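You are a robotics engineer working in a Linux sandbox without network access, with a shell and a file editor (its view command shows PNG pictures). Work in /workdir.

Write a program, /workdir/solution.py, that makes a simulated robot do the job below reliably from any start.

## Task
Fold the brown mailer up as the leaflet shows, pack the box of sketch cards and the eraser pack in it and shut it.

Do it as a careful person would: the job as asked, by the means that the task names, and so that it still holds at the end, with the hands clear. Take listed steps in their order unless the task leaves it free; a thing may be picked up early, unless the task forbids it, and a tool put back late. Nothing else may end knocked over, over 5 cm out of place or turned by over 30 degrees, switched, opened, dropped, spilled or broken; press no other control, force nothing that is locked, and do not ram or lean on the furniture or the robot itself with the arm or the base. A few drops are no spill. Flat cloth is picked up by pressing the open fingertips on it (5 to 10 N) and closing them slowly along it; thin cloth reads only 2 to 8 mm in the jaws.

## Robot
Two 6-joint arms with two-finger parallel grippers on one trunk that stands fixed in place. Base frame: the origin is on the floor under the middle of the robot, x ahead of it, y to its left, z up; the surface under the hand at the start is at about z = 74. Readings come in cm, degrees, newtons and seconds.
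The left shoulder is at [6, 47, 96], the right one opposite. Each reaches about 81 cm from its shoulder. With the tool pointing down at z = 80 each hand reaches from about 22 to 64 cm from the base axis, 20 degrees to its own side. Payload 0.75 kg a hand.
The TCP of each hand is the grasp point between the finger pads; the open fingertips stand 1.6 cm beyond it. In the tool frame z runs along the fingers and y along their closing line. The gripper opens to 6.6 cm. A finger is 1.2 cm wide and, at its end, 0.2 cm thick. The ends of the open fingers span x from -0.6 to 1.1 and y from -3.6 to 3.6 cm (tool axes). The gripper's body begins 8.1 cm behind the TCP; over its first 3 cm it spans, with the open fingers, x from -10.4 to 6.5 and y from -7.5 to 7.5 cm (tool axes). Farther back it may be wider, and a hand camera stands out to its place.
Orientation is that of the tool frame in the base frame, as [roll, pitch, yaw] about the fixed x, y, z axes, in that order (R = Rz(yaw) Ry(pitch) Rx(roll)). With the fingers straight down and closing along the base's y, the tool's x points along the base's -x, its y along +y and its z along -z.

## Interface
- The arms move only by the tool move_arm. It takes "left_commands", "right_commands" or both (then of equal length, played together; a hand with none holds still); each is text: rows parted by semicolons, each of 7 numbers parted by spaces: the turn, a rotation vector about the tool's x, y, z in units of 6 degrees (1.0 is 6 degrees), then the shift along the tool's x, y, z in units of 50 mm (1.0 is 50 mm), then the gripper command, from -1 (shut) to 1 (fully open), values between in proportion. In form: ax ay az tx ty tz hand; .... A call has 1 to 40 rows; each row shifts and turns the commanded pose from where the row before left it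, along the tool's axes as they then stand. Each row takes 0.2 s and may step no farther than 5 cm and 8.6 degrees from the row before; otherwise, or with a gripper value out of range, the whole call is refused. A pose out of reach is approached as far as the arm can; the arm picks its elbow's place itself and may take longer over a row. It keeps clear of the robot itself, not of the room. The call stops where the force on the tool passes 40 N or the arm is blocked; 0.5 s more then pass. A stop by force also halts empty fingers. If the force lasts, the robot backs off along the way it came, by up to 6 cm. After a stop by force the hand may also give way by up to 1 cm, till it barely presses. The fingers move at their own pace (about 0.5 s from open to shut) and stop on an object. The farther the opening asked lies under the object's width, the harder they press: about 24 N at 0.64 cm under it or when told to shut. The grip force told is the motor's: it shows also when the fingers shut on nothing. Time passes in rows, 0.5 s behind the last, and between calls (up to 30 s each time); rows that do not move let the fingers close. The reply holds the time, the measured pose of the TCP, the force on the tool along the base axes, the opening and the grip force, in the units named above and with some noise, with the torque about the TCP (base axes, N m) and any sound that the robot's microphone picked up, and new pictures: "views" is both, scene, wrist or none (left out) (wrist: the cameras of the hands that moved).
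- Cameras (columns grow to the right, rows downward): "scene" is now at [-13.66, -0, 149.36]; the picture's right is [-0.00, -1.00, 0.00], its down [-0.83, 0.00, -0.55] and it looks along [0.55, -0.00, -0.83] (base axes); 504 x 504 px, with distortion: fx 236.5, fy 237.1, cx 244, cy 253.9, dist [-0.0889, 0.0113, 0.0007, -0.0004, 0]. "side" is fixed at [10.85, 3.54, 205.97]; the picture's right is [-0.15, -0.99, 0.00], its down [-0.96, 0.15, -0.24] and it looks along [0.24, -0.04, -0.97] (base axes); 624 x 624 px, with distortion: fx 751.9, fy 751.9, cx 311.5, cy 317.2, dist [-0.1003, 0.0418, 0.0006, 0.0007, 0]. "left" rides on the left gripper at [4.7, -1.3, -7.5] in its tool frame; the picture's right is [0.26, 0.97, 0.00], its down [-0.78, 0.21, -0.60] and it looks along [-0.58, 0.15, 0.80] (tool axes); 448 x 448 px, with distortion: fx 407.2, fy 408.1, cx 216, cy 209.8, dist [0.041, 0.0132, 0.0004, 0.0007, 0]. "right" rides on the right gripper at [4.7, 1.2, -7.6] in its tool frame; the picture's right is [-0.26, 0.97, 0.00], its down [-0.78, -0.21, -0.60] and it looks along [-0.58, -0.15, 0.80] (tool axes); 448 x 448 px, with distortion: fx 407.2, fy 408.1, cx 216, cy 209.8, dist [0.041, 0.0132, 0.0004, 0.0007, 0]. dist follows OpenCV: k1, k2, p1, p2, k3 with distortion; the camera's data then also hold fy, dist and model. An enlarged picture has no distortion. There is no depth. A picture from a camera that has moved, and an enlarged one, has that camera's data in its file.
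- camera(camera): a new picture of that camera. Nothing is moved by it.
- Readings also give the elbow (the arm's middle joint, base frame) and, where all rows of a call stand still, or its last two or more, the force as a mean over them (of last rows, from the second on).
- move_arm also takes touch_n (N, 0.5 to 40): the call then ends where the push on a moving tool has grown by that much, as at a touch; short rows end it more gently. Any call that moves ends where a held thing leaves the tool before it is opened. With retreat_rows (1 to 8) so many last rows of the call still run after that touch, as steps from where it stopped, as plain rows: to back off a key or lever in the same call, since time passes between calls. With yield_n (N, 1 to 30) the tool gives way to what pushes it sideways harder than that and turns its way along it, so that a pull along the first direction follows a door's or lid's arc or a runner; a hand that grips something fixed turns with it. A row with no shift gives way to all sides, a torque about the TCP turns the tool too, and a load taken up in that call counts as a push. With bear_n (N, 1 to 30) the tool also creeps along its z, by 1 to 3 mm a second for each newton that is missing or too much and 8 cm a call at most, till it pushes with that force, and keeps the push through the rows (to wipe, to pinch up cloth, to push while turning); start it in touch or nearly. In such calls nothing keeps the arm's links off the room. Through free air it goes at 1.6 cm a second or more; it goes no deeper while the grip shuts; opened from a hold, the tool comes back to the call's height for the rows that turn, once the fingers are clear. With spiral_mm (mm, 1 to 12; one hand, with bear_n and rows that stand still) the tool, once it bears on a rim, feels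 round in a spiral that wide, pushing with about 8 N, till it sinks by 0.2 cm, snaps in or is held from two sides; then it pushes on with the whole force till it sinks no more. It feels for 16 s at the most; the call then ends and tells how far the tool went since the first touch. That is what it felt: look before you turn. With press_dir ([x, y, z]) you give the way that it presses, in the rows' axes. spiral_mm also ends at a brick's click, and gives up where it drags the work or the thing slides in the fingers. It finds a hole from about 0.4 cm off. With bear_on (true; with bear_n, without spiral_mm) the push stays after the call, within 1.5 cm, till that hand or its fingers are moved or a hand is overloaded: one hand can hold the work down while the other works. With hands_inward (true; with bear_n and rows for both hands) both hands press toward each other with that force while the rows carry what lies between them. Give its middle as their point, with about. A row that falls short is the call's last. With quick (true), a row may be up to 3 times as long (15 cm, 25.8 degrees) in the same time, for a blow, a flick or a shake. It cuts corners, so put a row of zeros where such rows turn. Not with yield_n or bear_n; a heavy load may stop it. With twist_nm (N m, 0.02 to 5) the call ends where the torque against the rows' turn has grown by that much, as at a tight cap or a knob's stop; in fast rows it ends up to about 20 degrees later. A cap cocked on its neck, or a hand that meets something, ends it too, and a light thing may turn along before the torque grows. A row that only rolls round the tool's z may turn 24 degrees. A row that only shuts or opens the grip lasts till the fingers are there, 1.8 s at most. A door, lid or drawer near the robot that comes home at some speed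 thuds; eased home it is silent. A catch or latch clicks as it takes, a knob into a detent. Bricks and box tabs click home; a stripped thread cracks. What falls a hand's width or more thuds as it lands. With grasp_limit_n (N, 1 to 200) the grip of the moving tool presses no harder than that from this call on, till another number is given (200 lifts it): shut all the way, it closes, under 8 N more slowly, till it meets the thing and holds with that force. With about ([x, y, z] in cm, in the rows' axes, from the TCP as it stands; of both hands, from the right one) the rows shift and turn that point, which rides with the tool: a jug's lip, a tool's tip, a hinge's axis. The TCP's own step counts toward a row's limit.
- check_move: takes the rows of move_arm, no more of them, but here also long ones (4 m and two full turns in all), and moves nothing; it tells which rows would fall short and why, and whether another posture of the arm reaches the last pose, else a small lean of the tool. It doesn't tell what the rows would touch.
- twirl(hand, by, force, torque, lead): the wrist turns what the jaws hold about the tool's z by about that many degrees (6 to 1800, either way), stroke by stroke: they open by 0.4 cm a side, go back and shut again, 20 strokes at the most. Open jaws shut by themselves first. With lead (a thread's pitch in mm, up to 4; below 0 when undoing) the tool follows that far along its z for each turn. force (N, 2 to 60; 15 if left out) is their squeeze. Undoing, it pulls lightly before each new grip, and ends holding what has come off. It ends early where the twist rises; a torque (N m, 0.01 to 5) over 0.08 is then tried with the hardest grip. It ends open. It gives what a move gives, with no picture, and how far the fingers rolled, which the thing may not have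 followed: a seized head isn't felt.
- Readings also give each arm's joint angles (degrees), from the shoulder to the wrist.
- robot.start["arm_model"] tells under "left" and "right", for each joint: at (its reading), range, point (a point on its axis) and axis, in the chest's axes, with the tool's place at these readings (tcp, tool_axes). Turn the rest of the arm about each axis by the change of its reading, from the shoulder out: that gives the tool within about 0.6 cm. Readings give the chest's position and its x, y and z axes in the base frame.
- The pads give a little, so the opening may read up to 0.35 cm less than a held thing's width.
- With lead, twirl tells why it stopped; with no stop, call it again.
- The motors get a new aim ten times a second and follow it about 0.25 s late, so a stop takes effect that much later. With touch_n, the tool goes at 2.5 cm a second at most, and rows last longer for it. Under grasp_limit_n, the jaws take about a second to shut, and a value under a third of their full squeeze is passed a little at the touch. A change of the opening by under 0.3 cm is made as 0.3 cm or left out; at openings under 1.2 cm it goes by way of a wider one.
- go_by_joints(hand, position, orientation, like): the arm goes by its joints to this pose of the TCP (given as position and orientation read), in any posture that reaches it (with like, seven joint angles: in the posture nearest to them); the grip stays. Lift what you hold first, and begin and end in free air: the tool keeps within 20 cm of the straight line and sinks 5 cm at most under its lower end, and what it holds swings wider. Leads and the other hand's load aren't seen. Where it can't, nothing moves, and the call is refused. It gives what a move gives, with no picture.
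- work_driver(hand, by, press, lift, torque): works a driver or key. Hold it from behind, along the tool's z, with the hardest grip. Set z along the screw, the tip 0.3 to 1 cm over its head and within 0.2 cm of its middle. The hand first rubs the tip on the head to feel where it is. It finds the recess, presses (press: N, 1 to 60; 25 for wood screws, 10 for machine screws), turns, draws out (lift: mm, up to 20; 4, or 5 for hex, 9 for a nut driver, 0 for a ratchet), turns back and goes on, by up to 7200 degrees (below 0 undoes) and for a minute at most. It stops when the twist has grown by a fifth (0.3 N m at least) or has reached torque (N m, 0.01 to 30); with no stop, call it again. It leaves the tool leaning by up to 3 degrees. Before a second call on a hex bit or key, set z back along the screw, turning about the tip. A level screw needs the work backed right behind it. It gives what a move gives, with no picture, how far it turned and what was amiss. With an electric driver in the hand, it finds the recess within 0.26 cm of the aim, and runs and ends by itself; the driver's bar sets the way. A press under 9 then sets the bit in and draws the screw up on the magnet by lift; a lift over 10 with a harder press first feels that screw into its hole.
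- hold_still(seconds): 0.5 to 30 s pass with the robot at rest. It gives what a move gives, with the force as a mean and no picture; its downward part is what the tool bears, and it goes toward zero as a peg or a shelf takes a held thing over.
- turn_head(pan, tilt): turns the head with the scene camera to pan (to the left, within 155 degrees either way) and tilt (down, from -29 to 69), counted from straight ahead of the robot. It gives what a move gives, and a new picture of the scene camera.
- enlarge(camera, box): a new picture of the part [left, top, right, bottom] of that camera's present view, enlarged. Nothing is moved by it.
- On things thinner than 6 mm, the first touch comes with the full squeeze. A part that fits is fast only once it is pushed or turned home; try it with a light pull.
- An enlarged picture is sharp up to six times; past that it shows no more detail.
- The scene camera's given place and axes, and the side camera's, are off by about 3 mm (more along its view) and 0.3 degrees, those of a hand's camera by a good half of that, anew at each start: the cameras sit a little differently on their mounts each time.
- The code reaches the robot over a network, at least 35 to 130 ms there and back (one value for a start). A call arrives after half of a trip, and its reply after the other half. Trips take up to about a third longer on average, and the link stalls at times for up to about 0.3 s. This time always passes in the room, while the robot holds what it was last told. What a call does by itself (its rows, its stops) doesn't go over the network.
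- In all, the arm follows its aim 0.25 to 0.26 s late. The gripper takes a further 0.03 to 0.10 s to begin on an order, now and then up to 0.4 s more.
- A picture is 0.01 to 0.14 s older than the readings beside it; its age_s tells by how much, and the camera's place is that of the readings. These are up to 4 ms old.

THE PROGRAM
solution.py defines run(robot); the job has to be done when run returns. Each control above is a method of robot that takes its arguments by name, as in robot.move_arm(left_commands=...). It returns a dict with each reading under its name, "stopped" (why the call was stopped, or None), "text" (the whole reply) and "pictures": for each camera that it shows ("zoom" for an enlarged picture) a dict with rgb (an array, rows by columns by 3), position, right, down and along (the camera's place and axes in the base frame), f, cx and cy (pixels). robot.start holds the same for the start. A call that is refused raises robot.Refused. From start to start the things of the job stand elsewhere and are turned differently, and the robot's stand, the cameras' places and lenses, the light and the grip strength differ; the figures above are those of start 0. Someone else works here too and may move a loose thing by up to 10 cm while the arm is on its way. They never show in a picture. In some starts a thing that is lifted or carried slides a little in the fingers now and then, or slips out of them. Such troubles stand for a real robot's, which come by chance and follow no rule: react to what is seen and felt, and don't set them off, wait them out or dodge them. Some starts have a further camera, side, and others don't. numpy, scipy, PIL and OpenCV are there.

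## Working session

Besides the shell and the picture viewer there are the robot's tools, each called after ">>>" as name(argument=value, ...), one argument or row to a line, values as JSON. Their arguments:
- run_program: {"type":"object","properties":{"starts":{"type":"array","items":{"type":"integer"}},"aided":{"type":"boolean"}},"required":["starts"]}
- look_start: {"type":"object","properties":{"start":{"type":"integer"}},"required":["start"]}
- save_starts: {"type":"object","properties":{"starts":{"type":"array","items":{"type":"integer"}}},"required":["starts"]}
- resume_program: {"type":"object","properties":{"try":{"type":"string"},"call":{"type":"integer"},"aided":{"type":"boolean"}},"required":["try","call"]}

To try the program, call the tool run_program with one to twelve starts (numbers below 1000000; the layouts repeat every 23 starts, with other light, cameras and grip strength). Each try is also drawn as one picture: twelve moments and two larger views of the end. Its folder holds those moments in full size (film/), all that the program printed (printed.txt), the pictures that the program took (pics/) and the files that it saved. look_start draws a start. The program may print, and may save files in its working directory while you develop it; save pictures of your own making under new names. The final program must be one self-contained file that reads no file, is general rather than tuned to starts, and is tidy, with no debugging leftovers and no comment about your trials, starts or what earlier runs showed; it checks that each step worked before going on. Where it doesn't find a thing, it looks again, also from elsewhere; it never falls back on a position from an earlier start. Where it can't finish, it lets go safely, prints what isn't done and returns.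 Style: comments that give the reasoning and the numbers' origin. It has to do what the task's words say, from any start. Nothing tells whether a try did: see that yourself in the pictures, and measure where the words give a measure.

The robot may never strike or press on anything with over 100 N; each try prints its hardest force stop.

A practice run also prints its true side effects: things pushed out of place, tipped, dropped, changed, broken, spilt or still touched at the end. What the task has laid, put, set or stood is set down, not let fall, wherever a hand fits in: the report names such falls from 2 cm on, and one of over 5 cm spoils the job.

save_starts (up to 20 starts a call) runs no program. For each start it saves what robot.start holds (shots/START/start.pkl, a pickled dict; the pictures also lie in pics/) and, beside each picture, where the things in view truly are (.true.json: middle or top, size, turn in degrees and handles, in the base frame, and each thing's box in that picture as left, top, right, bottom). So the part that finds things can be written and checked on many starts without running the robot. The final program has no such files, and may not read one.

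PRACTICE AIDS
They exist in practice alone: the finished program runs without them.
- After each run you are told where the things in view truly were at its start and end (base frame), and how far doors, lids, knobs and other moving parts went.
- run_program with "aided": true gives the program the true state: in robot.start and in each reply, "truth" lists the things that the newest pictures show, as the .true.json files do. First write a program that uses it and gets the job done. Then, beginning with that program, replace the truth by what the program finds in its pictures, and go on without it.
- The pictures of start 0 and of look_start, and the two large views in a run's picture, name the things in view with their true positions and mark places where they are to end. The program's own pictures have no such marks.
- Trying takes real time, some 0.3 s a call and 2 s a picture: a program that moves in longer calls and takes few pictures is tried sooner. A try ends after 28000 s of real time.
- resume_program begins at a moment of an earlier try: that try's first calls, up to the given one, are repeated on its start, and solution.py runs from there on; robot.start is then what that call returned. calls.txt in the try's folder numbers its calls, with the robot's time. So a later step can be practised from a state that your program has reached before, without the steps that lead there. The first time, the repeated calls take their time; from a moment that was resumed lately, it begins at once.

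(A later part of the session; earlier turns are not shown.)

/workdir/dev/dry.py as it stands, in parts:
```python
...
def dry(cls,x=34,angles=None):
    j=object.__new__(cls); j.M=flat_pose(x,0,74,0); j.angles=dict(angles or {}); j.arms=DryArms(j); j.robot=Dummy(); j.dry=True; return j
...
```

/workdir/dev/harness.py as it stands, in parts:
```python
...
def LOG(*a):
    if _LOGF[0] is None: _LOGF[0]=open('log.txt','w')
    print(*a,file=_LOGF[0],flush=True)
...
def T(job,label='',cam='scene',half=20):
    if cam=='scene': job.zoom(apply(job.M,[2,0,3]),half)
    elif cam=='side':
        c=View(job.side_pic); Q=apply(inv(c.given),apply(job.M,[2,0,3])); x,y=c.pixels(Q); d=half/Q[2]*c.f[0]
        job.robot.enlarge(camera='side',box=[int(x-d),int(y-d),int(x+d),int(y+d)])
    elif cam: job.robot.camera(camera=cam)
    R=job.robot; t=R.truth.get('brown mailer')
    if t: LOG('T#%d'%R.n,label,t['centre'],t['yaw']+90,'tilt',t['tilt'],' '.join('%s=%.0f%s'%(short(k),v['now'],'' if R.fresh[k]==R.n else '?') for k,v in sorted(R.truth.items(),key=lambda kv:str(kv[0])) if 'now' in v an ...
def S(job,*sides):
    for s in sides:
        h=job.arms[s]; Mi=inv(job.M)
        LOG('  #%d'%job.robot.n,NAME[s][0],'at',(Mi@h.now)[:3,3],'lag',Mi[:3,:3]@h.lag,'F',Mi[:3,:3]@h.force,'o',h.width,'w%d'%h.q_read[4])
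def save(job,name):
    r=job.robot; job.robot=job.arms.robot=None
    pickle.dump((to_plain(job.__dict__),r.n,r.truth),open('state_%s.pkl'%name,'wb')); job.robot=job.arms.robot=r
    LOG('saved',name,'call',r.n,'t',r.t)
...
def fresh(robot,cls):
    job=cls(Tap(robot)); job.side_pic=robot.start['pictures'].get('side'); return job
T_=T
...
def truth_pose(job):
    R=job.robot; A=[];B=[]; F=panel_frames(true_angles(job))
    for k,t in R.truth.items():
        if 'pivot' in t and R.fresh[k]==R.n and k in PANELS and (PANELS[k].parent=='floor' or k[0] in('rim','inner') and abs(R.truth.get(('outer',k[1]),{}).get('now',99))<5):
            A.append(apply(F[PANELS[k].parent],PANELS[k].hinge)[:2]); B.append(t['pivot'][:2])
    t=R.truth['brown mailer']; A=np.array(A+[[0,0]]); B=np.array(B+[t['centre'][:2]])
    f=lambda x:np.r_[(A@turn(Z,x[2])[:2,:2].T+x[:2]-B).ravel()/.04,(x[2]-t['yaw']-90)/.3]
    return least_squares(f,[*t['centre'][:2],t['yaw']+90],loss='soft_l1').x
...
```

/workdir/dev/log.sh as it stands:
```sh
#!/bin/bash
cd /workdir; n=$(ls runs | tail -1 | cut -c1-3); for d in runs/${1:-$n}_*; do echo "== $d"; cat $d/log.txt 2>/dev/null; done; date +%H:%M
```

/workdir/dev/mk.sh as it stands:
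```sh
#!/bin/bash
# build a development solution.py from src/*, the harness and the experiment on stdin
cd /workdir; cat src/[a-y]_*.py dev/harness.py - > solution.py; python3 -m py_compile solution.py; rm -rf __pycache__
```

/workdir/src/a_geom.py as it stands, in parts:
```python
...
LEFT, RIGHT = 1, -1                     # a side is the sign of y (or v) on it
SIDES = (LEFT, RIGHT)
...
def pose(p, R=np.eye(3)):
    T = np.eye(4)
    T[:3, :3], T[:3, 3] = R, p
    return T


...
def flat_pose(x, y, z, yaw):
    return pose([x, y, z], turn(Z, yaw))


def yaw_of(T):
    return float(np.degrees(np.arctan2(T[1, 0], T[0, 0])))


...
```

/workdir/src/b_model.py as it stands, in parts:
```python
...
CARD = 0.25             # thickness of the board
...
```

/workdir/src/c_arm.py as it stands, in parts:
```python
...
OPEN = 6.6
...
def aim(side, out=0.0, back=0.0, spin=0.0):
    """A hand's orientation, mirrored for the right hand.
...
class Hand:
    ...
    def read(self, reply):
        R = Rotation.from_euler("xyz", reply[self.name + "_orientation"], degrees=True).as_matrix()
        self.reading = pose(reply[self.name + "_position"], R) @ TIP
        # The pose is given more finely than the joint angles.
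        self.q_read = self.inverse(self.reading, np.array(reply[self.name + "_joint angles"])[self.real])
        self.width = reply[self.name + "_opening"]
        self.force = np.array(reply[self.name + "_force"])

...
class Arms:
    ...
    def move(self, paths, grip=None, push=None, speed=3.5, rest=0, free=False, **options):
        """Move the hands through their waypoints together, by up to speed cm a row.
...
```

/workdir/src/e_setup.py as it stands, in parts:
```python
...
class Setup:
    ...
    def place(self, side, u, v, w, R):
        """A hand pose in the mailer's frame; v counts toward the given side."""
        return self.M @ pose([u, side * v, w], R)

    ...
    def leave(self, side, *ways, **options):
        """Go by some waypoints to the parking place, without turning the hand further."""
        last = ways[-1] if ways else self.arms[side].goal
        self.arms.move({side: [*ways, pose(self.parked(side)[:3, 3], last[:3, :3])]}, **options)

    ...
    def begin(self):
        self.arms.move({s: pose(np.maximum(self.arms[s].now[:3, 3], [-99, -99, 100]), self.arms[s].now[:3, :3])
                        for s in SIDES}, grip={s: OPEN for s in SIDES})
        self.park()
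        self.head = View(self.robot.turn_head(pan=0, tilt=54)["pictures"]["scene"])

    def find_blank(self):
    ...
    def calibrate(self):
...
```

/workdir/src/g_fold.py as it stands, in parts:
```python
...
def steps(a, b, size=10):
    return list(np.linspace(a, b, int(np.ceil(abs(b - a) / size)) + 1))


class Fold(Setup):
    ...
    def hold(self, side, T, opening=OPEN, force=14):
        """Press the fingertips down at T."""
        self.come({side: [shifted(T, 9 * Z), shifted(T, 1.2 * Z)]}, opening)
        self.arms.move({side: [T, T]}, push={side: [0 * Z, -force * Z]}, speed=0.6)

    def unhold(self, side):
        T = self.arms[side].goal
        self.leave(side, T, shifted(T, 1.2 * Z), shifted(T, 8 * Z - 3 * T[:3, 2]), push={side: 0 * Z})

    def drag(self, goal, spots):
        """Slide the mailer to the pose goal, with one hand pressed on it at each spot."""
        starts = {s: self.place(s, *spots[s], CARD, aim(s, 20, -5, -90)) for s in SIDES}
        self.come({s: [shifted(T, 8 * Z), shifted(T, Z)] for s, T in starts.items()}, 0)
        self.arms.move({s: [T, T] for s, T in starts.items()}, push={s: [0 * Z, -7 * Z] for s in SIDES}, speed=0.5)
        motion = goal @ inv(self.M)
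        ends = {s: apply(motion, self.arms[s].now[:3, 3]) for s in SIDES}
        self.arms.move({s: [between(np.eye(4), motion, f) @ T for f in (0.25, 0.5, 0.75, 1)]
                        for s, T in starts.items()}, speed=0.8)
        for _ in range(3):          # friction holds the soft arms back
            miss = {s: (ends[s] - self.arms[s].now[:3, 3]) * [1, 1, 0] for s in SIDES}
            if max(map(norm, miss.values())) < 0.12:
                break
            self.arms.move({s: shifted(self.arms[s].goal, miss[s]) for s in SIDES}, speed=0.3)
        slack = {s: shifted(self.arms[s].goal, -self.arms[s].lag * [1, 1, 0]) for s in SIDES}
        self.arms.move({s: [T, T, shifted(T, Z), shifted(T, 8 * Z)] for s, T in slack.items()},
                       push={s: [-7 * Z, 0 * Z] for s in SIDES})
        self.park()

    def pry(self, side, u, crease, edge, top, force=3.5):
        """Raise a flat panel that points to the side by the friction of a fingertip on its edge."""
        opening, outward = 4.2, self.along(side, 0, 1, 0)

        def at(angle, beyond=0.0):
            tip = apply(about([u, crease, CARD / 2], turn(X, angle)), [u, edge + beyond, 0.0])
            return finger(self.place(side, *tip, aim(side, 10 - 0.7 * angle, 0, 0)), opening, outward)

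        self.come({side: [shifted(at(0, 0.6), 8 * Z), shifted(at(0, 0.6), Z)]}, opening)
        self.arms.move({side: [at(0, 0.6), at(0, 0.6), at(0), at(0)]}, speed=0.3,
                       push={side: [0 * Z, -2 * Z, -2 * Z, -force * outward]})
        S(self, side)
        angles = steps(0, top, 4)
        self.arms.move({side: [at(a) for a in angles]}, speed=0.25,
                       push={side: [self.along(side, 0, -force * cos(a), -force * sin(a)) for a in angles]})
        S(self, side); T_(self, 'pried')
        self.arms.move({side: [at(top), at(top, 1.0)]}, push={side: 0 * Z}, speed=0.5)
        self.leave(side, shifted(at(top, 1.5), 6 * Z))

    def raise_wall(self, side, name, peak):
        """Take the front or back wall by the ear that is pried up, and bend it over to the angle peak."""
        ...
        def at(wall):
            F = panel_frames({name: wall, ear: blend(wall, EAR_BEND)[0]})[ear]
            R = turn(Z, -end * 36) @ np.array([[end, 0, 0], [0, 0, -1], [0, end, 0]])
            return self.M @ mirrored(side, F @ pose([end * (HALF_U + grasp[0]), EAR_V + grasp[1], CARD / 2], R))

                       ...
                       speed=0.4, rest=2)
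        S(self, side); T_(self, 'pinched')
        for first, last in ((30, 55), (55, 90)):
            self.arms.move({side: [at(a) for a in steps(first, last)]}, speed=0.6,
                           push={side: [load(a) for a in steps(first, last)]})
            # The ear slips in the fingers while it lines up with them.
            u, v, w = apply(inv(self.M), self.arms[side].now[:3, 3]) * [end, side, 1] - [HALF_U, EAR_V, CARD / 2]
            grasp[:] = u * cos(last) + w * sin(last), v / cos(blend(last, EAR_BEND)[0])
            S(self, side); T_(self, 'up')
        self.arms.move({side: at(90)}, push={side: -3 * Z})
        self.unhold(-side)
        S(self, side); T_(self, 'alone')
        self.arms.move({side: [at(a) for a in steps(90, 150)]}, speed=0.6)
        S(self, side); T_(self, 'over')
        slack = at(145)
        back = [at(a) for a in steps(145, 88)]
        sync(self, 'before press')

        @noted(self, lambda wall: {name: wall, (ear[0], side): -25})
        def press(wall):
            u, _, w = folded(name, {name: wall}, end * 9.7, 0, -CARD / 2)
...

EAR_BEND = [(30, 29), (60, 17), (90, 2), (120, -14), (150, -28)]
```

```bash
cd /workdir; python3 - <<'EOF'
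s=open('src/g_fold.py').read()
a=s.index("        self.arms.move({side: [at(a) for a in steps(90, 150)]}"); b=s.index("EAR_BEND =")
s=s[:a]+'''        self.arms.move({side: [at(a) for a in steps(90, peak)]}, speed=0.6)
        self.robot.hold_still(seconds=14)
        S(self, side); T_(self, 'peak')
        self.arms.move({side: [at(a) for a in steps(peak, 138)]}, speed=0.6)
        self.arms.move({}, grip={side: 1.0}, rest=2)
        self.arms.move({}, grip={side: 0}, rest=2)
        self.arms.move({side: [at(a) for a in steps(138, 88)]}, speed=0.6)
        S(self, side); T_(self, 'back')
        self.arms.move({side: [at(88)] * 2}, push={side: 0 * Z}, grip={side: [0, 3.5]}, rest=1)
        self.leave(side, at(88) @ pose(-8 * Z))


'''+s[b:]
s=s.replace("aim(s, 20, -5, -90)) for s in SIDES}","aim(s, 18, 0, 0)) for s in SIDES}")
s=s.replace("            S(self, side); T_(self, 'up')\n","").replace("        S(self, side); T_(self, 'alone')\n","").replace("        S(self, side)\n","")
open('src/g_fold.py','w').write(s)
EOF
dev/dry.py <<'EOF'
j=dry(Fold,31,{'back':88}); j.M=flat_pose(31,2,74,-16)
j.drag(flat_pose(38,0,74,0),{s:(0,13) for s in SIDES})
j=dry(Fold,31,{}); j.M=flat_pose(33,-14,74,-32)
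j.drag(flat_pose(34,0,74,0),{s:(0,13) for s in SIDES})
j=dry(Fold,31,{}); j.M=flat_pose(39,9,74,12)
j.drag(flat_pose(34,0,74,0),{s:(0,13) for s in SIDES})
EOF
dev/mk.sh <<'EOF'
def run(robot):
    j=fresh(robot,Fold); j.begin(); j.calibrate(); T(j,'cal'); LOG('off',np.r_[j.M[:2,3],yaw_of(j.M)]-truth_pose(j))
    j.drag(flat_pose(34,0,74,0),{s:(0,13) for s in SIDES})
    j.find_blank(); LOG(j.M[:2,3],yaw_of(j.M)); save(j,'drag')
    j.hold(RIGHT,j.place(RIGHT,8.3,6,CARD,aim(RIGHT,25,0,-90)),3.0)
    j.pry(LEFT,8,9,14.42,36)
    j.unhold(RIGHT)
    j.hold(RIGHT,j.place(RIGHT,-1,0,CARD,aim(RIGHT,0,-30,0)),OPEN,14)
    T(j,'after pry')
    j.raise_wall(LEFT,'back',160)
    T(j,'after raise')
    save(j,'b1')
EOF
```

```text
drag:674 [16] r:Wgr/rail=-1.6@8 r:lid/rail=-0.2@6 r:Wgr/wrist=0.1@8 l:Wgl/rail=-0.8@15 r:BEr/f=-0.9@6 l:lid/rail=0.2@15
drag:682 [6] l:lid/rail=0.2@0 l:Wgl/rail=-0.8@0 l:Wgl/f=-0.0@4 l:tuck/rail=0.7@5
come:557 [31] l:reach=0.1@27 l:limit2=6.8@29 r:pitch=5.4@29 r:jump=-34.2@29 r:plate/cam=0.6@30
drag:671 [5] l:reach=0.5@2 l:limit2=5.8@2 r:pitch=4.4@2 r:plate/cam=0.1@2
drag:674 [24] l:limit2=8.0@0 r:pitch=5.2@0 r:plate/cam=0.3@0
```

>>> run_program(
  starts=[0,1,4,8],
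  aided=true,
)

```text
start 0: the program ran to its end; ended at 155 s after 60 calls; force stops 0; side effects: none; picture: runs/029_start0/film.png
truly, at the start (base frame, cm): brown mailer middle [31.8, -3.1, 74.1], turned -107.0 degrees; box of sketch cards middle [51.7, -25.3, 74.9], turned 31.0 degrees; brown mailer inside top [32.2, -3.2, 74.3], turned -107.0 degrees; eraser pack middle [53.6, 14.7, 74.9], turned -160.0 degrees; brown mailer left outer wall middle [35.3, 8.4, 74.1], turned to -0.0 degrees (shut 90.0, open 0.0); brown mailer left wall top middle [36.1, 11.2, 74.1], turned to 0.0 degrees (shut 90.0, open 0.0); brown mailer left inner wall middle [37.0, 14.0, 74.1], turned to 0.0 degrees (shut 90.0, open 0.0); brown mailer left front ear middle [27.1, 10.4, 74.1], turned to -0.0 degrees (shut 90.0, open 0.0); brown mailer left back ear middle [43.2, 5.5, 74.1], turned to 0.0 degrees (shut 90.0, open 0.0); brown mailer front wall middle [23.6, -0.7, 74.1], turned to 0.0 degrees (shut 90.0, open 0.0); brown mailer back wall middle [40.0, -5.6, 74.1], turned to -0.0 degrees (shut 90.0, open 0.0); brown mailer left lid wing middle [51.1, 1.6, 74.1], turned to 0.0 degrees (shut 90.0, open 0.0); brown mailer right outer wall middle [28.3, -14.6, 74.1], turned to -0.0 degrees (shut 90.0, open 0.0); brown mailer right wall top middle [27.5, -17.5, 74.1], turned to 0.0 degrees (shut 90.0, open 0.0); brown mailer right front ear middle [20.4, -11.8, 74.1], turned to -0.0 degrees (shut 90.0, open 0.0); brown mailer lid middle [48.0, -8.0, 74.1], turned to -0.0 degrees (shut 90.0, open 0.0)
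truly, at the end (base frame, cm): brown mailer middle [31.8, 2.3, 74.1], turned -105.0 degrees; box of sketch cards middle [51.7, -25.3, 74.9], turned 31.0 degrees; brown mailer inside top [32.2, 2.2, 74.3], turned -105.0 degrees; eraser pack middle [53.7, 15.0, 74.9], turned -163.0 degrees; brown mailer right lid wing middle [36.2, -9.4, 85.3], turned to 0.0 degrees (shut 90.0, open 0.0); brown mailer left lid wing middle [41.5, 10.2, 85.3], turned to 0.0 degrees (shut 90.0, open 0.0); stump cup middle [34.0, 41.0, 77.0], turned -80.0 degrees; board clip middle [46.3, 34.5, 77.9], turned -89.0 degrees; brown mailer left inner wall middle [36.5, 19.6, 74.2], turned to -0.0 degrees (shut 90.0, open 0.0); brown mailer left wall top middle [35.7, 16.8, 74.2], turned to 0.2 degrees (shut 90.0, open 0.0); brown mailer tuck flap middle [39.8, 0.1, 93.1], turned to -0.0 degrees (shut 90.0, open 0.0); brown mailer left front ear middle [26.7, 15.7, 74.2], turned to 0.8 degrees (shut 90.0, open 0.0); board clip middle [46.1, 42.4, 77.9], turned -88.0 degrees; drawing board middle [53.3, 38.6, 82.2], turned -88.0 degrees; brown mailer right back ear middle [34.8, -10.5, 76.6], turned to -1.2 degrees (shut 90.0, open 0.0); brown mailer right inner wall middle [27.1, -15.0, 74.2], turned to 0.2 degrees (shut 90.0, open 0.0)
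truly, parts that move: brown mailer left outer wall turns from 90 (shut) to 0 (open) degrees: -0 at the start, -0 to 0.9 on the way, 0.5 at the end; brown mailer left wall top turns from 90 (shut) to 0 (open) degrees: 0 at the start, 0 to 0.2 on the way, 0.2 at the end; brown mailer left inner wall turns from 90 (shut) to 0 (open) degrees: 0 at the start, 0 to 0 on the way, -0 at the end; brown mailer left front ear turns from 90 (shut) to 0 (open) degrees: -0 at the start, -0 to 0.8 on the way, 0.8 at the end; brown mailer left back ear turns from 90 (shut) to 0 (open) degrees: 0 at the start, -15.4 to 38 on the way, 3.2 at the end; brown mailer front wall turns from 90 (shut) to 0 (open) degrees: 0 at the start, 0 to 1.1 on the way, 1.1 at the end; brown mailer back wall turns from 90 (shut) to 0 (open) degrees: -0 at the start, -0 to 140.7 on the way, 82.4 at the end; brown mailer left lid wing turns from 90 (shut) to 0 (open) degrees: 0 at the start, 0 to 0 on the way, 0 at the end

start 1: the program ran to its end; ended at 160 s after 60 calls; force stops 0; side effects: none; picture: runs/029_start1/film.png
truly, at the start (base frame, cm): brown mailer middle [39.2, -14.4, 74.1], turned -89.0 degrees; box of sketch cards middle [54.5, -30.6, 74.9], turned 164.0 degrees; brown mailer inside top [39.6, -14.4, 74.3], turned -89.0 degrees; eraser pack middle [55.5, 4.5, 74.9], turned -156.0 degrees; brown mailer left inner wall middle [38.8, 3.5, 74.1], turned to 0.0 degrees (shut 90.0, open 0.0); brown mailer left wall top middle [38.9, 0.6, 74.1], turned to 0.0 degrees (shut 90.0, open 0.0); brown mailer left outer wall middle [38.9, -2.4, 74.1], turned to -0.0 degrees (shut 90.0, open 0.0); brown mailer left front ear middle [30.5, -3.1, 74.1], turned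 to -0.0 degrees (shut 90.0, open 0.0); brown mailer left back ear middle [47.4, -2.6, 74.1], turned to 0.0 degrees (shut 90.0, open 0.0); brown mailer right inner wall middle [39.7, -32.3, 74.1], turned to 0.0 degrees (shut 90.0, open 0.0); brown mailer right wall top middle [39.6, -29.4, 74.1], turned to 0.0 degrees (shut 90.0, open 0.0); brown mailer right back ear middle [48.0, -25.8, 74.1], turned to 0.0 degrees (shut 90.0, open 0.0); brown mailer right outer wall middle [39.5, -26.4, 74.1], turned to -0.0 degrees (shut 90.0, open 0.0); brown mailer front wall middle [30.7, -14.6, 74.1], turned to 0.0 degrees (shut 90.0, open 0.0); brown mailer right front ear middle [31.1, -26.2, 74.1], turned to -0.0 degrees (shut 90.0, open 0.0); brown mailer right lid wing middle [56.6, -24.1, 74.1], turned to 0.0 degrees (shut 90.0, open 0.0)
truly, at the end (base frame, cm): brown mailer middle [35.7, -1.7, 74.1], turned -92.0 degrees; box of sketch cards middle [54.5, -30.6, 74.9], turned 164.0 degrees; brown mailer inside top [36.1, -1.7, 74.3], turned -92.0 degrees; eraser pack middle [55.0, 11.7, 74.9], turned -180.0 degrees; brown mailer right lid wing middle [42.7, -12.1, 85.2], turned to 0.0 degrees (shut 90.0, open 0.0); stump cup middle [34.0, 36.0, 77.0], turned -80.0 degrees; brown mailer left lid wing middle [43.4, 8.1, 85.2], turned to 0.7 degrees (shut 90.0, open 0.0); board clip middle [48.2, 29.4, 77.9], turned -84.0 degrees; board clip middle [47.2, 37.2, 77.9], turned -83.0 degrees; brown mailer right inner wall middle [35.0, -19.6, 74.2], turned to -0.2 degrees (shut 90.0, open 0.0); brown mailer left inner wall middle [36.3, 16.2, 74.4], turned to 1.0 degrees (shut 90.0, open 0.0); brown mailer tuck flap middle [44.0, -2.0, 93.1], turned to 0.0 degrees (shut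 90.0, open 0.0); brown mailer right wall top middle [35.1, -16.7, 74.2], turned to 0.2 degrees (shut 90.0, open 0.0); brown mailer left wall top middle [36.2, 13.2, 74.2], turned to 1.1 degrees (shut 90.0, open 0.0); brown mailer right back ear middle [41.5, -13.5, 76.6], turned to -1.2 degrees (shut 90.0, open 0.0); drawing board middle [55.4, 34.1, 82.2], turned -83.0 degrees
truly, parts that move: brown mailer left inner wall turns from 90 (shut) to 0 (open) degrees: 0 at the start, 0 to 1 on the way, 1 at the end; brown mailer left wall top turns from 90 (shut) to 0 (open) degrees: 0 at the start, -0.1 to 3.1 on the way, 1.1 at the end; brown mailer left outer wall turns from 90 (shut) to 0 (open) degrees: -0 at the start, -0 to 2.5 on the way, 0.7 at the end; brown mailer left front ear turns from 90 (shut) to 0 (open) degrees: -0 at the start, -0 to 2.1 on the way, 1.3 at the end; brown mailer left back ear turns from 90 (shut) to 0 (open) degrees: 0 at the start, -16.3 to 39.4 on the way, 3.5 at the end; brown mailer right inner wall turns from 90 (shut) to 0 (open) degrees: 0 at the start, -0.2 to 0 on the way, -0.2 at the end; brown mailer right wall top turns from 90 (shut) to 0 (open) degrees: 0 at the start, 0 to 0.3 on the way, 0.2 at the end; brown mailer right back ear turns from 90 (shut) to 0 (open) degrees: 0 at the start, -1.2 to 0 on the way, -1.2 at the end

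start 4: the program ran to its end; ended at 161 s after 60 calls; force stops 0; side effects: none; picture: runs/029_start4/film.png
truly, at the start (base frame, cm): brown mailer middle [35.9, -5.5, 74.1], turned -121.0 degrees; box of sketch cards middle [50.4, -34.3, 74.9], turned 160.0 degrees; brown mailer inside top [36.2, -5.7, 74.3], turned -121.0 degrees; eraser pack middle [63.7, 12.1, 74.9], turned 114.0 degrees; brown mailer right lid wing middle [45.4, -23.0, 74.1], turned to 0.0 degrees (shut 90.0, open 0.0); brown mailer right back ear middle [37.2, -19.8, 74.1], turned to 0.0 degrees (shut 90.0, open 0.0); brown mailer tuck flap middle [57.4, -18.3, 74.1], turned to -0.0 degrees (shut 90.0, open 0.0); brown mailer lid middle [50.5, -14.2, 74.1], turned to -0.0 degrees (shut 90.0, open 0.0); brown mailer right inner wall middle [26.7, -20.9, 74.1], turned to 0.0 degrees (shut 90.0, open 0.0); brown mailer front wall middle [28.6, -1.2, 74.1], turned to 0.0 degrees (shut 90.0, open 0.0); brown mailer right wall top middle [28.2, -18.4, 74.1], turned to 0.0 degrees (shut 90.0, open 0.0); brown mailer left front ear middle [34.6, 8.7, 74.1], turned to -0.0 degrees (shut 90.0, open 0.0); brown mailer right outer wall middle [29.8, -15.8, 74.1], turned to -0.0 degrees (shut 90.0, open 0.0); brown mailer back wall middle [43.3, -9.9, 74.1], turned to -0.0 degrees (shut 90.0, open 0.0); brown mailer left outer wall middle [42.0, 4.8, 74.1], turned to -0.0 degrees (shut 90.0, open 0.0); brown mailer left wall top middle [43.5, 7.4, 74.1], turned to 0.0 degrees (shut 90.0, open 0.0)
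truly, at the end (base frame, cm): brown mailer middle [33.7, 2.1, 74.1], turned -109.0 degrees; box of sketch cards middle [50.4, -34.3, 74.9], turned 160.0 degrees; brown mailer inside top [34.1, 2.0, 74.3], turned -109.0 degrees; eraser pack middle [63.7, 12.1, 74.9], turned 114.0 degrees; brown mailer right lid wing middle [36.8, -9.6, 85.3], turned to 0.0 degrees (shut 90.0, open 0.0); stump cup middle [39.0, 36.0, 77.0], turned -80.0 degrees; brown mailer left lid wing middle [43.3, 9.6, 85.3], turned to 0.0 degrees (shut 90.0, open 0.0); brown mailer left inner wall middle [39.4, 19.1, 74.3], turned to -0.0 degrees (shut 90.0, open 0.0); board clip middle [50.8, 29.5, 77.9], turned -90.0 degrees; brown mailer left front ear middle [29.4, 15.8, 74.3], turned to 1.3 degrees (shut 90.0, open 0.0); brown mailer left wall top middle [38.4, 16.3, 74.2], turned to 0.1 degrees (shut 90.0, open 0.0); brown mailer tuck flap middle [40.5, -0.2, 93.2], turned to 0.0 degrees (shut 90.0, open 0.0); brown mailer right inner wall middle [28.0, -14.9, 74.2], turned to -0.1 degrees (shut 90.0, open 0.0); brown mailer right back ear middle [36.2, -10.9, 76.6], turned to -8.9 degrees (shut 90.0, open 0.0); board clip middle [50.8, 37.5, 77.9], turned -90.0 degrees; brown mailer left outer wall middle [37.5, 13.5, 74.2], turned to 0.8 degrees (shut 90.0, open 0.0)
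truly, parts that move: brown mailer right lid wing turns from 90 (shut) to 0 (open) degrees: 0 at the start, 0 to 0 on the way, 0 at the end; brown mailer right back ear turns from 90 (shut) to 0 (open) degrees: 0 at the start, -8.9 to 0 on the way, -8.9 at the end; brown mailer tuck flap turns from 90 (shut) to 0 (open) degrees: -0 at the start, -0 to -0 on the way, 0 at the end; brown mailer lid turns from 90 (shut) to 0 (open) degrees: -0 at the start, -0.5 to 0.4 on the way, 0.4 at the end; brown mailer right inner wall turns from 90 (shut) to 0 (open) degrees: 0 at the start, -0.1 to 0 on the way, -0.1 at the end; brown mailer front wall turns from 90 (shut) to 0 (open) degrees: 0 at the start, 0 to 1.5 on the way, 1.2 at the end; brown mailer right wall top turns from 90 (shut) to 0 (open) degrees: 0 at the start, 0 to 0.3 on the way, 0.3 at the end; brown mailer left front ear turns from 90 (shut) to 0 (open) degrees: -0 at the start, -0 to 2.3 on the way, 1.3 at the end

start 8: the program ran to its end; ended at 154 s after 60 calls; force stops 0; side effects: none; picture: runs/029_start8/film.png
truly, at the start (base frame, cm): brown mailer middle [34.0, 1.2, 74.1], turned -102.0 degrees; box of sketch cards middle [45.2, -25.2, 74.9], turned 77.0 degrees; brown mailer inside top [34.4, 1.2, 74.3], turned -102.0 degrees; eraser pack middle [51.1, 20.3, 74.9], turned -157.0 degrees; brown mailer right back ear middle [39.9, -11.9, 74.1], turned to 0.0 degrees (shut 90.0, open 0.0); brown mailer right inner wall middle [30.3, -16.3, 74.1], turned to 0.0 degrees (shut 90.0, open 0.0); brown mailer right wall top middle [30.9, -13.4, 74.1], turned to 0.0 degrees (shut 90.0, open 0.0); brown mailer right outer wall middle [31.5, -10.5, 74.1], turned to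 -0.0 degrees (shut 90.0, open 0.0); brown mailer right lid wing middle [48.6, -12.2, 74.1], turned to 0.0 degrees (shut 90.0, open 0.0); brown mailer left outer wall middle [36.5, 13.0, 74.1], turned to -0.0 degrees (shut 90.0, open 0.0); brown mailer left front ear middle [28.2, 14.3, 74.1], turned to -0.0 degrees (shut 90.0, open 0.0); brown mailer left wall top middle [37.2, 15.9, 74.1], turned to 0.0 degrees (shut 90.0, open 0.0); brown mailer left inner wall middle [37.8, 18.8, 74.1], turned to 0.0 degrees (shut 90.0, open 0.0); brown mailer right front ear middle [23.4, -8.3, 74.1], turned to -0.0 degrees (shut 90.0, open 0.0); brown mailer back wall middle [42.4, -0.6, 74.1], turned to -0.0 degrees (shut 90.0, open 0.0); brown mailer left back ear middle [44.7, 10.8, 74.1], turned to 0.0 degrees (shut 90.0, open 0.0)
truly, at the end (base frame, cm): brown mailer middle [32.0, 2.3, 74.2], turned -106.0 degrees; box of sketch cards middle [45.2, -25.2, 74.9], turned 77.0 degrees; brown mailer inside top [32.4, 2.2, 74.3], turned -106.0 degrees; eraser pack middle [51.1, 20.5, 74.9], turned -157.0 degrees; brown mailer right lid wing middle [36.5, -9.6, 85.2], turned to 0.0 degrees (shut 90.0, open 0.0); brown mailer left lid wing middle [42.2, 9.9, 85.2], turned to 0.0 degrees (shut 90.0, open 0.0); brown mailer left inner wall middle [37.1, 19.5, 74.2], turned to -0.0 degrees (shut 90.0, open 0.0); board clip middle [45.8, 39.5, 77.9], turned -90.0 degrees; brown mailer left wall top middle [36.3, 16.7, 74.2], turned to 0.2 degrees (shut 90.0, open 0.0); brown mailer left front ear middle [27.2, 15.8, 74.2], turned to 1.2 degrees (shut 90.0, open 0.0); brown mailer tuck flap middle [40.5, -0.2, 93.0], turned to 0.0 degrees (shut 90.0, open 0.0); stump cup middle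 [34.0, 46.0, 77.0], turned -80.0 degrees; brown mailer right back ear middle [34.8, -10.6, 76.6], turned to -1.2 degrees (shut 90.0, open 0.0); brown mailer right inner wall middle [26.9, -14.9, 74.2], turned to -0.0 degrees (shut 90.0, open 0.0); brown mailer left outer wall middle [35.4, 13.8, 74.2], turned to 0.6 degrees (shut 90.0, open 0.0); brown mailer left back ear middle [41.2, 11.7, 76.7], turned to 3.4 degrees (shut 90.0, open 0.0)
truly, parts that move: brown mailer right back ear turns from 90 (shut) to 0 (open) degrees: 0 at the start, -7.1 to 0 on the way, -1.2 at the end; brown mailer right inner wall turns from 90 (shut) to 0 (open) degrees: 0 at the start, 0 to 0 on the way, -0 at the end; brown mailer right wall top turns from 90 (shut) to 0 (open) degrees: 0 at the start, 0 to 0.2 on the way, 0.2 at the end; brown mailer right outer wall turns from 90 (shut) to 0 (open) degrees: -0 at the start, -0 to -0 on the way, 0 at the end; brown mailer right lid wing turns from 90 (shut) to 0 (open) degrees: 0 at the start, 0 to 0 on the way, 0 at the end; brown mailer left outer wall turns from 90 (shut) to 0 (open) degrees: -0 at the start, -0 to 2.5 on the way, 0.6 at the end; brown mailer left front ear turns from 90 (shut) to 0 (open) degrees: -0 at the start, -0 to 2.3 on the way, 1.2 at the end; brown mailer left wall top turns from 90 (shut) to 0 (open) degrees: 0 at the start, 0 to 0.2 on the way, 0.2 at the end
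```

```bash
cd /workdir; dev/log.sh
```

```text
== runs/029_start0
T#20 cal [31.8, -3.1, 74.1] -17.0 tilt 0 
off [ 0.02 -0.17 -0.45]
[34.07 -0.23] -2.0288587409869225
saved drag call 30 t 59.8
  #35 l at [ 7.99 11.54  2.68] lag [ 0.01 -0.11 -0.02] F [-4.02  8.96  1.8 ] o 4.31 w79
T#36 pried [34.1, 0.1, 74.2] -2.0 tilt 0 BEl=34
T#42 after pry [34.2, 0.2, 74.1] -2.0 tilt 0 BEl=12
  #44 l at [ 8.99 10.83  2.11] lag [-0.28 -0.43  0.53] F [-2.87  2.   -2.8 ] o 0.6 w64
T#45 pinched [34.2, 0.2, 74.1] -2.0 tilt 0 BEl=38 back=13 lid=-1
  #51 l at [ 3.59 11.77  2.54] lag [-0.11 -0.17 -0.06] F [1.27 0.75 7.1 ] o 0.76 w40
T#52 peak [33.5, 0.4, 74.2] -2.0 tilt 0 BEl=-15 back=141 lid=-1
  #56 l at [ 5.59 12.02  2.85] lag [ 0.26 -0.08  0.36] F [-3.94  1.16  3.3 ] o 0.28 w46
T#57 back [31.8, 2.3, 74.2] -16.0 tilt 1 BEl=16 FEl=1 back=88 front=1
T#60 after raise [31.8, 2.3, 74.1] -15.0 tilt 0 BEr=-1 BEl=3? FEl=1 back=82? front=1?
saved b1 call 60 t 154.5
== runs/029_start1
T#20 cal [39.2, -14.4, 74.1] 1.0 tilt 0 
off [0.39 0.66 0.25]
[35.62 -2.28] -1.1021246854291502
saved drag call 30 t 63.8
  #35 l at [ 8.03 12.01  2.19] lag [-0.03 -0.58  0.47] F [-7.23 11.96  4.  ] o 4.36 w85
T#36 pried [35.6, -2.5, 74.2] -2.0 tilt 0 BEl=30 Wgl=1
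T#42 after pry [35.8, -2.3, 74.1] -2.0 tilt 0 BEl=10 Wgl=1?
  #44 l at [ 9.01 11.06  1.91] lag [-0.29 -0.66  0.74] F [-2.14  1.86 -0.4 ] o 0.66 w64
T#45 pinched [35.8, -2.4, 74.1] -3.0 tilt 0 BEl=39 Wgl=1 back=10
  #51 l at [ 4.09 12.49  2.14] lag [ 0.12 -0.37  0.37] F [1.49 0.63 4.5 ] o 0.8 w36
T#52 peak [35.1, -2.0, 74.2] 0.0 tilt 0 BEl=-15 Wgl=1 back=140
  #56 l at [ 6.15 12.84  2.51] lag [-0.35 -0.31  0.03] F [-1.8  -0.23  4.9 ] o 0.2 w44
T#57 back [35.4, -1.7, 75.5] -3.0 tilt 6 BEl=4 FEl=2 Inl=1 Oul=2 Rml=3 Wgl=1 back=89 lid=2
T#60 after raise [35.7, -1.7, 74.1] -2.0 tilt 0 BEr=-1 BEl=4? FEl=1? Inl=1 Oul=1? Rml=1 Wgl=1 back=82? lid=1?
saved b1 call 60 t 159.7
== runs/029_start4
T#20 cal [35.9, -5.5, 74.1] -31.0 tilt 0 
off [-0.14  0.16  0.5 ]
[35.39 -0.22] -5.651673556345888
saved drag call 30 t 64.0
  #35 l at [ 7.97 11.69  2.4 ] lag [ 0.03 -0.26  0.26] F [-6.   10.86  3.2 ] o 4.28 w81
T#36 pried [35.9, -0.1, 74.2] -6.0 tilt 0 BEl=34
T#42 after pry [36.0, 0.1, 74.1] -6.0 tilt 0 BEl=12
  #44 l at [ 8.91 11.12  2.05] lag [-0.19 -0.72  0.6 ] F [-5.72  3.96 -0.4 ] o 0.47 w69
T#45 pinched [36.1, 0.0, 74.2] -7.0 tilt 0 BEl=37 back=16
  #51 l at [ 4.3  12.01  2.55] lag [-0.27 -0.19 -0.15] F [1.9  1.09 5.7 ] o 0.53 w37
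T#52 peak [35.4, 0.4, 74.3] -7.0 tilt 1 BEl=-22 FEl=1 Oul=1 back=145 front=1
  #56 l at [ 5.58 12.22  2.43] lag [ 0.25 -0.03  0.24] F [-5.47  1.47  4.4 ] o 0.28 w48
T#57 back [33.1, 2.6, 74.6] -23.0 tilt 3 BEl=17 FEl=2 Oul=3 back=89 front=1
T#60 after raise [33.7, 2.1, 74.1] -19.0 tilt 0 BEr=-9 BEl=4? FEl=1 Oul=1 back=86? front=1?
saved b1 call 60 t 161.3
== runs/029_start8
T#20 cal [34.0, 1.2, 74.1] -12.0 tilt 0 
off [0.11 0.1  0.28]
[34.43  0.21] -2.415689013352515
saved drag call 30 t 59.2
  #35 l at [ 8.   11.74  2.49] lag [ 0.   -0.31  0.16] F [-5.6  11.77  4.1 ] o 4.34 w77
T#36 pried [34.6, 0.4, 74.2] -3.0 tilt 0 BEl=33
T#42 after pry [34.7, 0.4, 74.1] -3.0 tilt 0 BEl=11
  #44 l at [ 8.94 10.84  2.1 ] lag [-0.22 -0.44  0.54] F [-0.49  2.08 -0.1 ] o 0.65 w63
T#45 pinched [34.7, 0.4, 74.2] -3.0 tilt 0 BEl=39 back=13
  #51 l at [ 3.86 11.77  2.53] lag [-0.08 -0.02 -0.08] F [2.3 0.1 4.3] o 0.81 w38
T#52 peak [33.9, 0.6, 74.2] -2.0 tilt 0 BEr=-7 BEl=-15 back=139
  #56 l at [ 5.57 11.79  2.79] lag [0.26 0.32 0.13] F [-3.13  0.57  3.9 ] o 0.29 w45
T#57 back [32.0, 2.3, 74.6] -17.0 tilt 3 BEr=-1 BEl=14 FEl=2 Oul=2 back=88 front=1
T#60 after raise [32.0, 2.3, 74.2] -16.0 tilt 0 BEr=-1 BEl=3 FEl=1 Oul=1 back=81? front=1?
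saved b1 call 60 t 153.8
04:47
```

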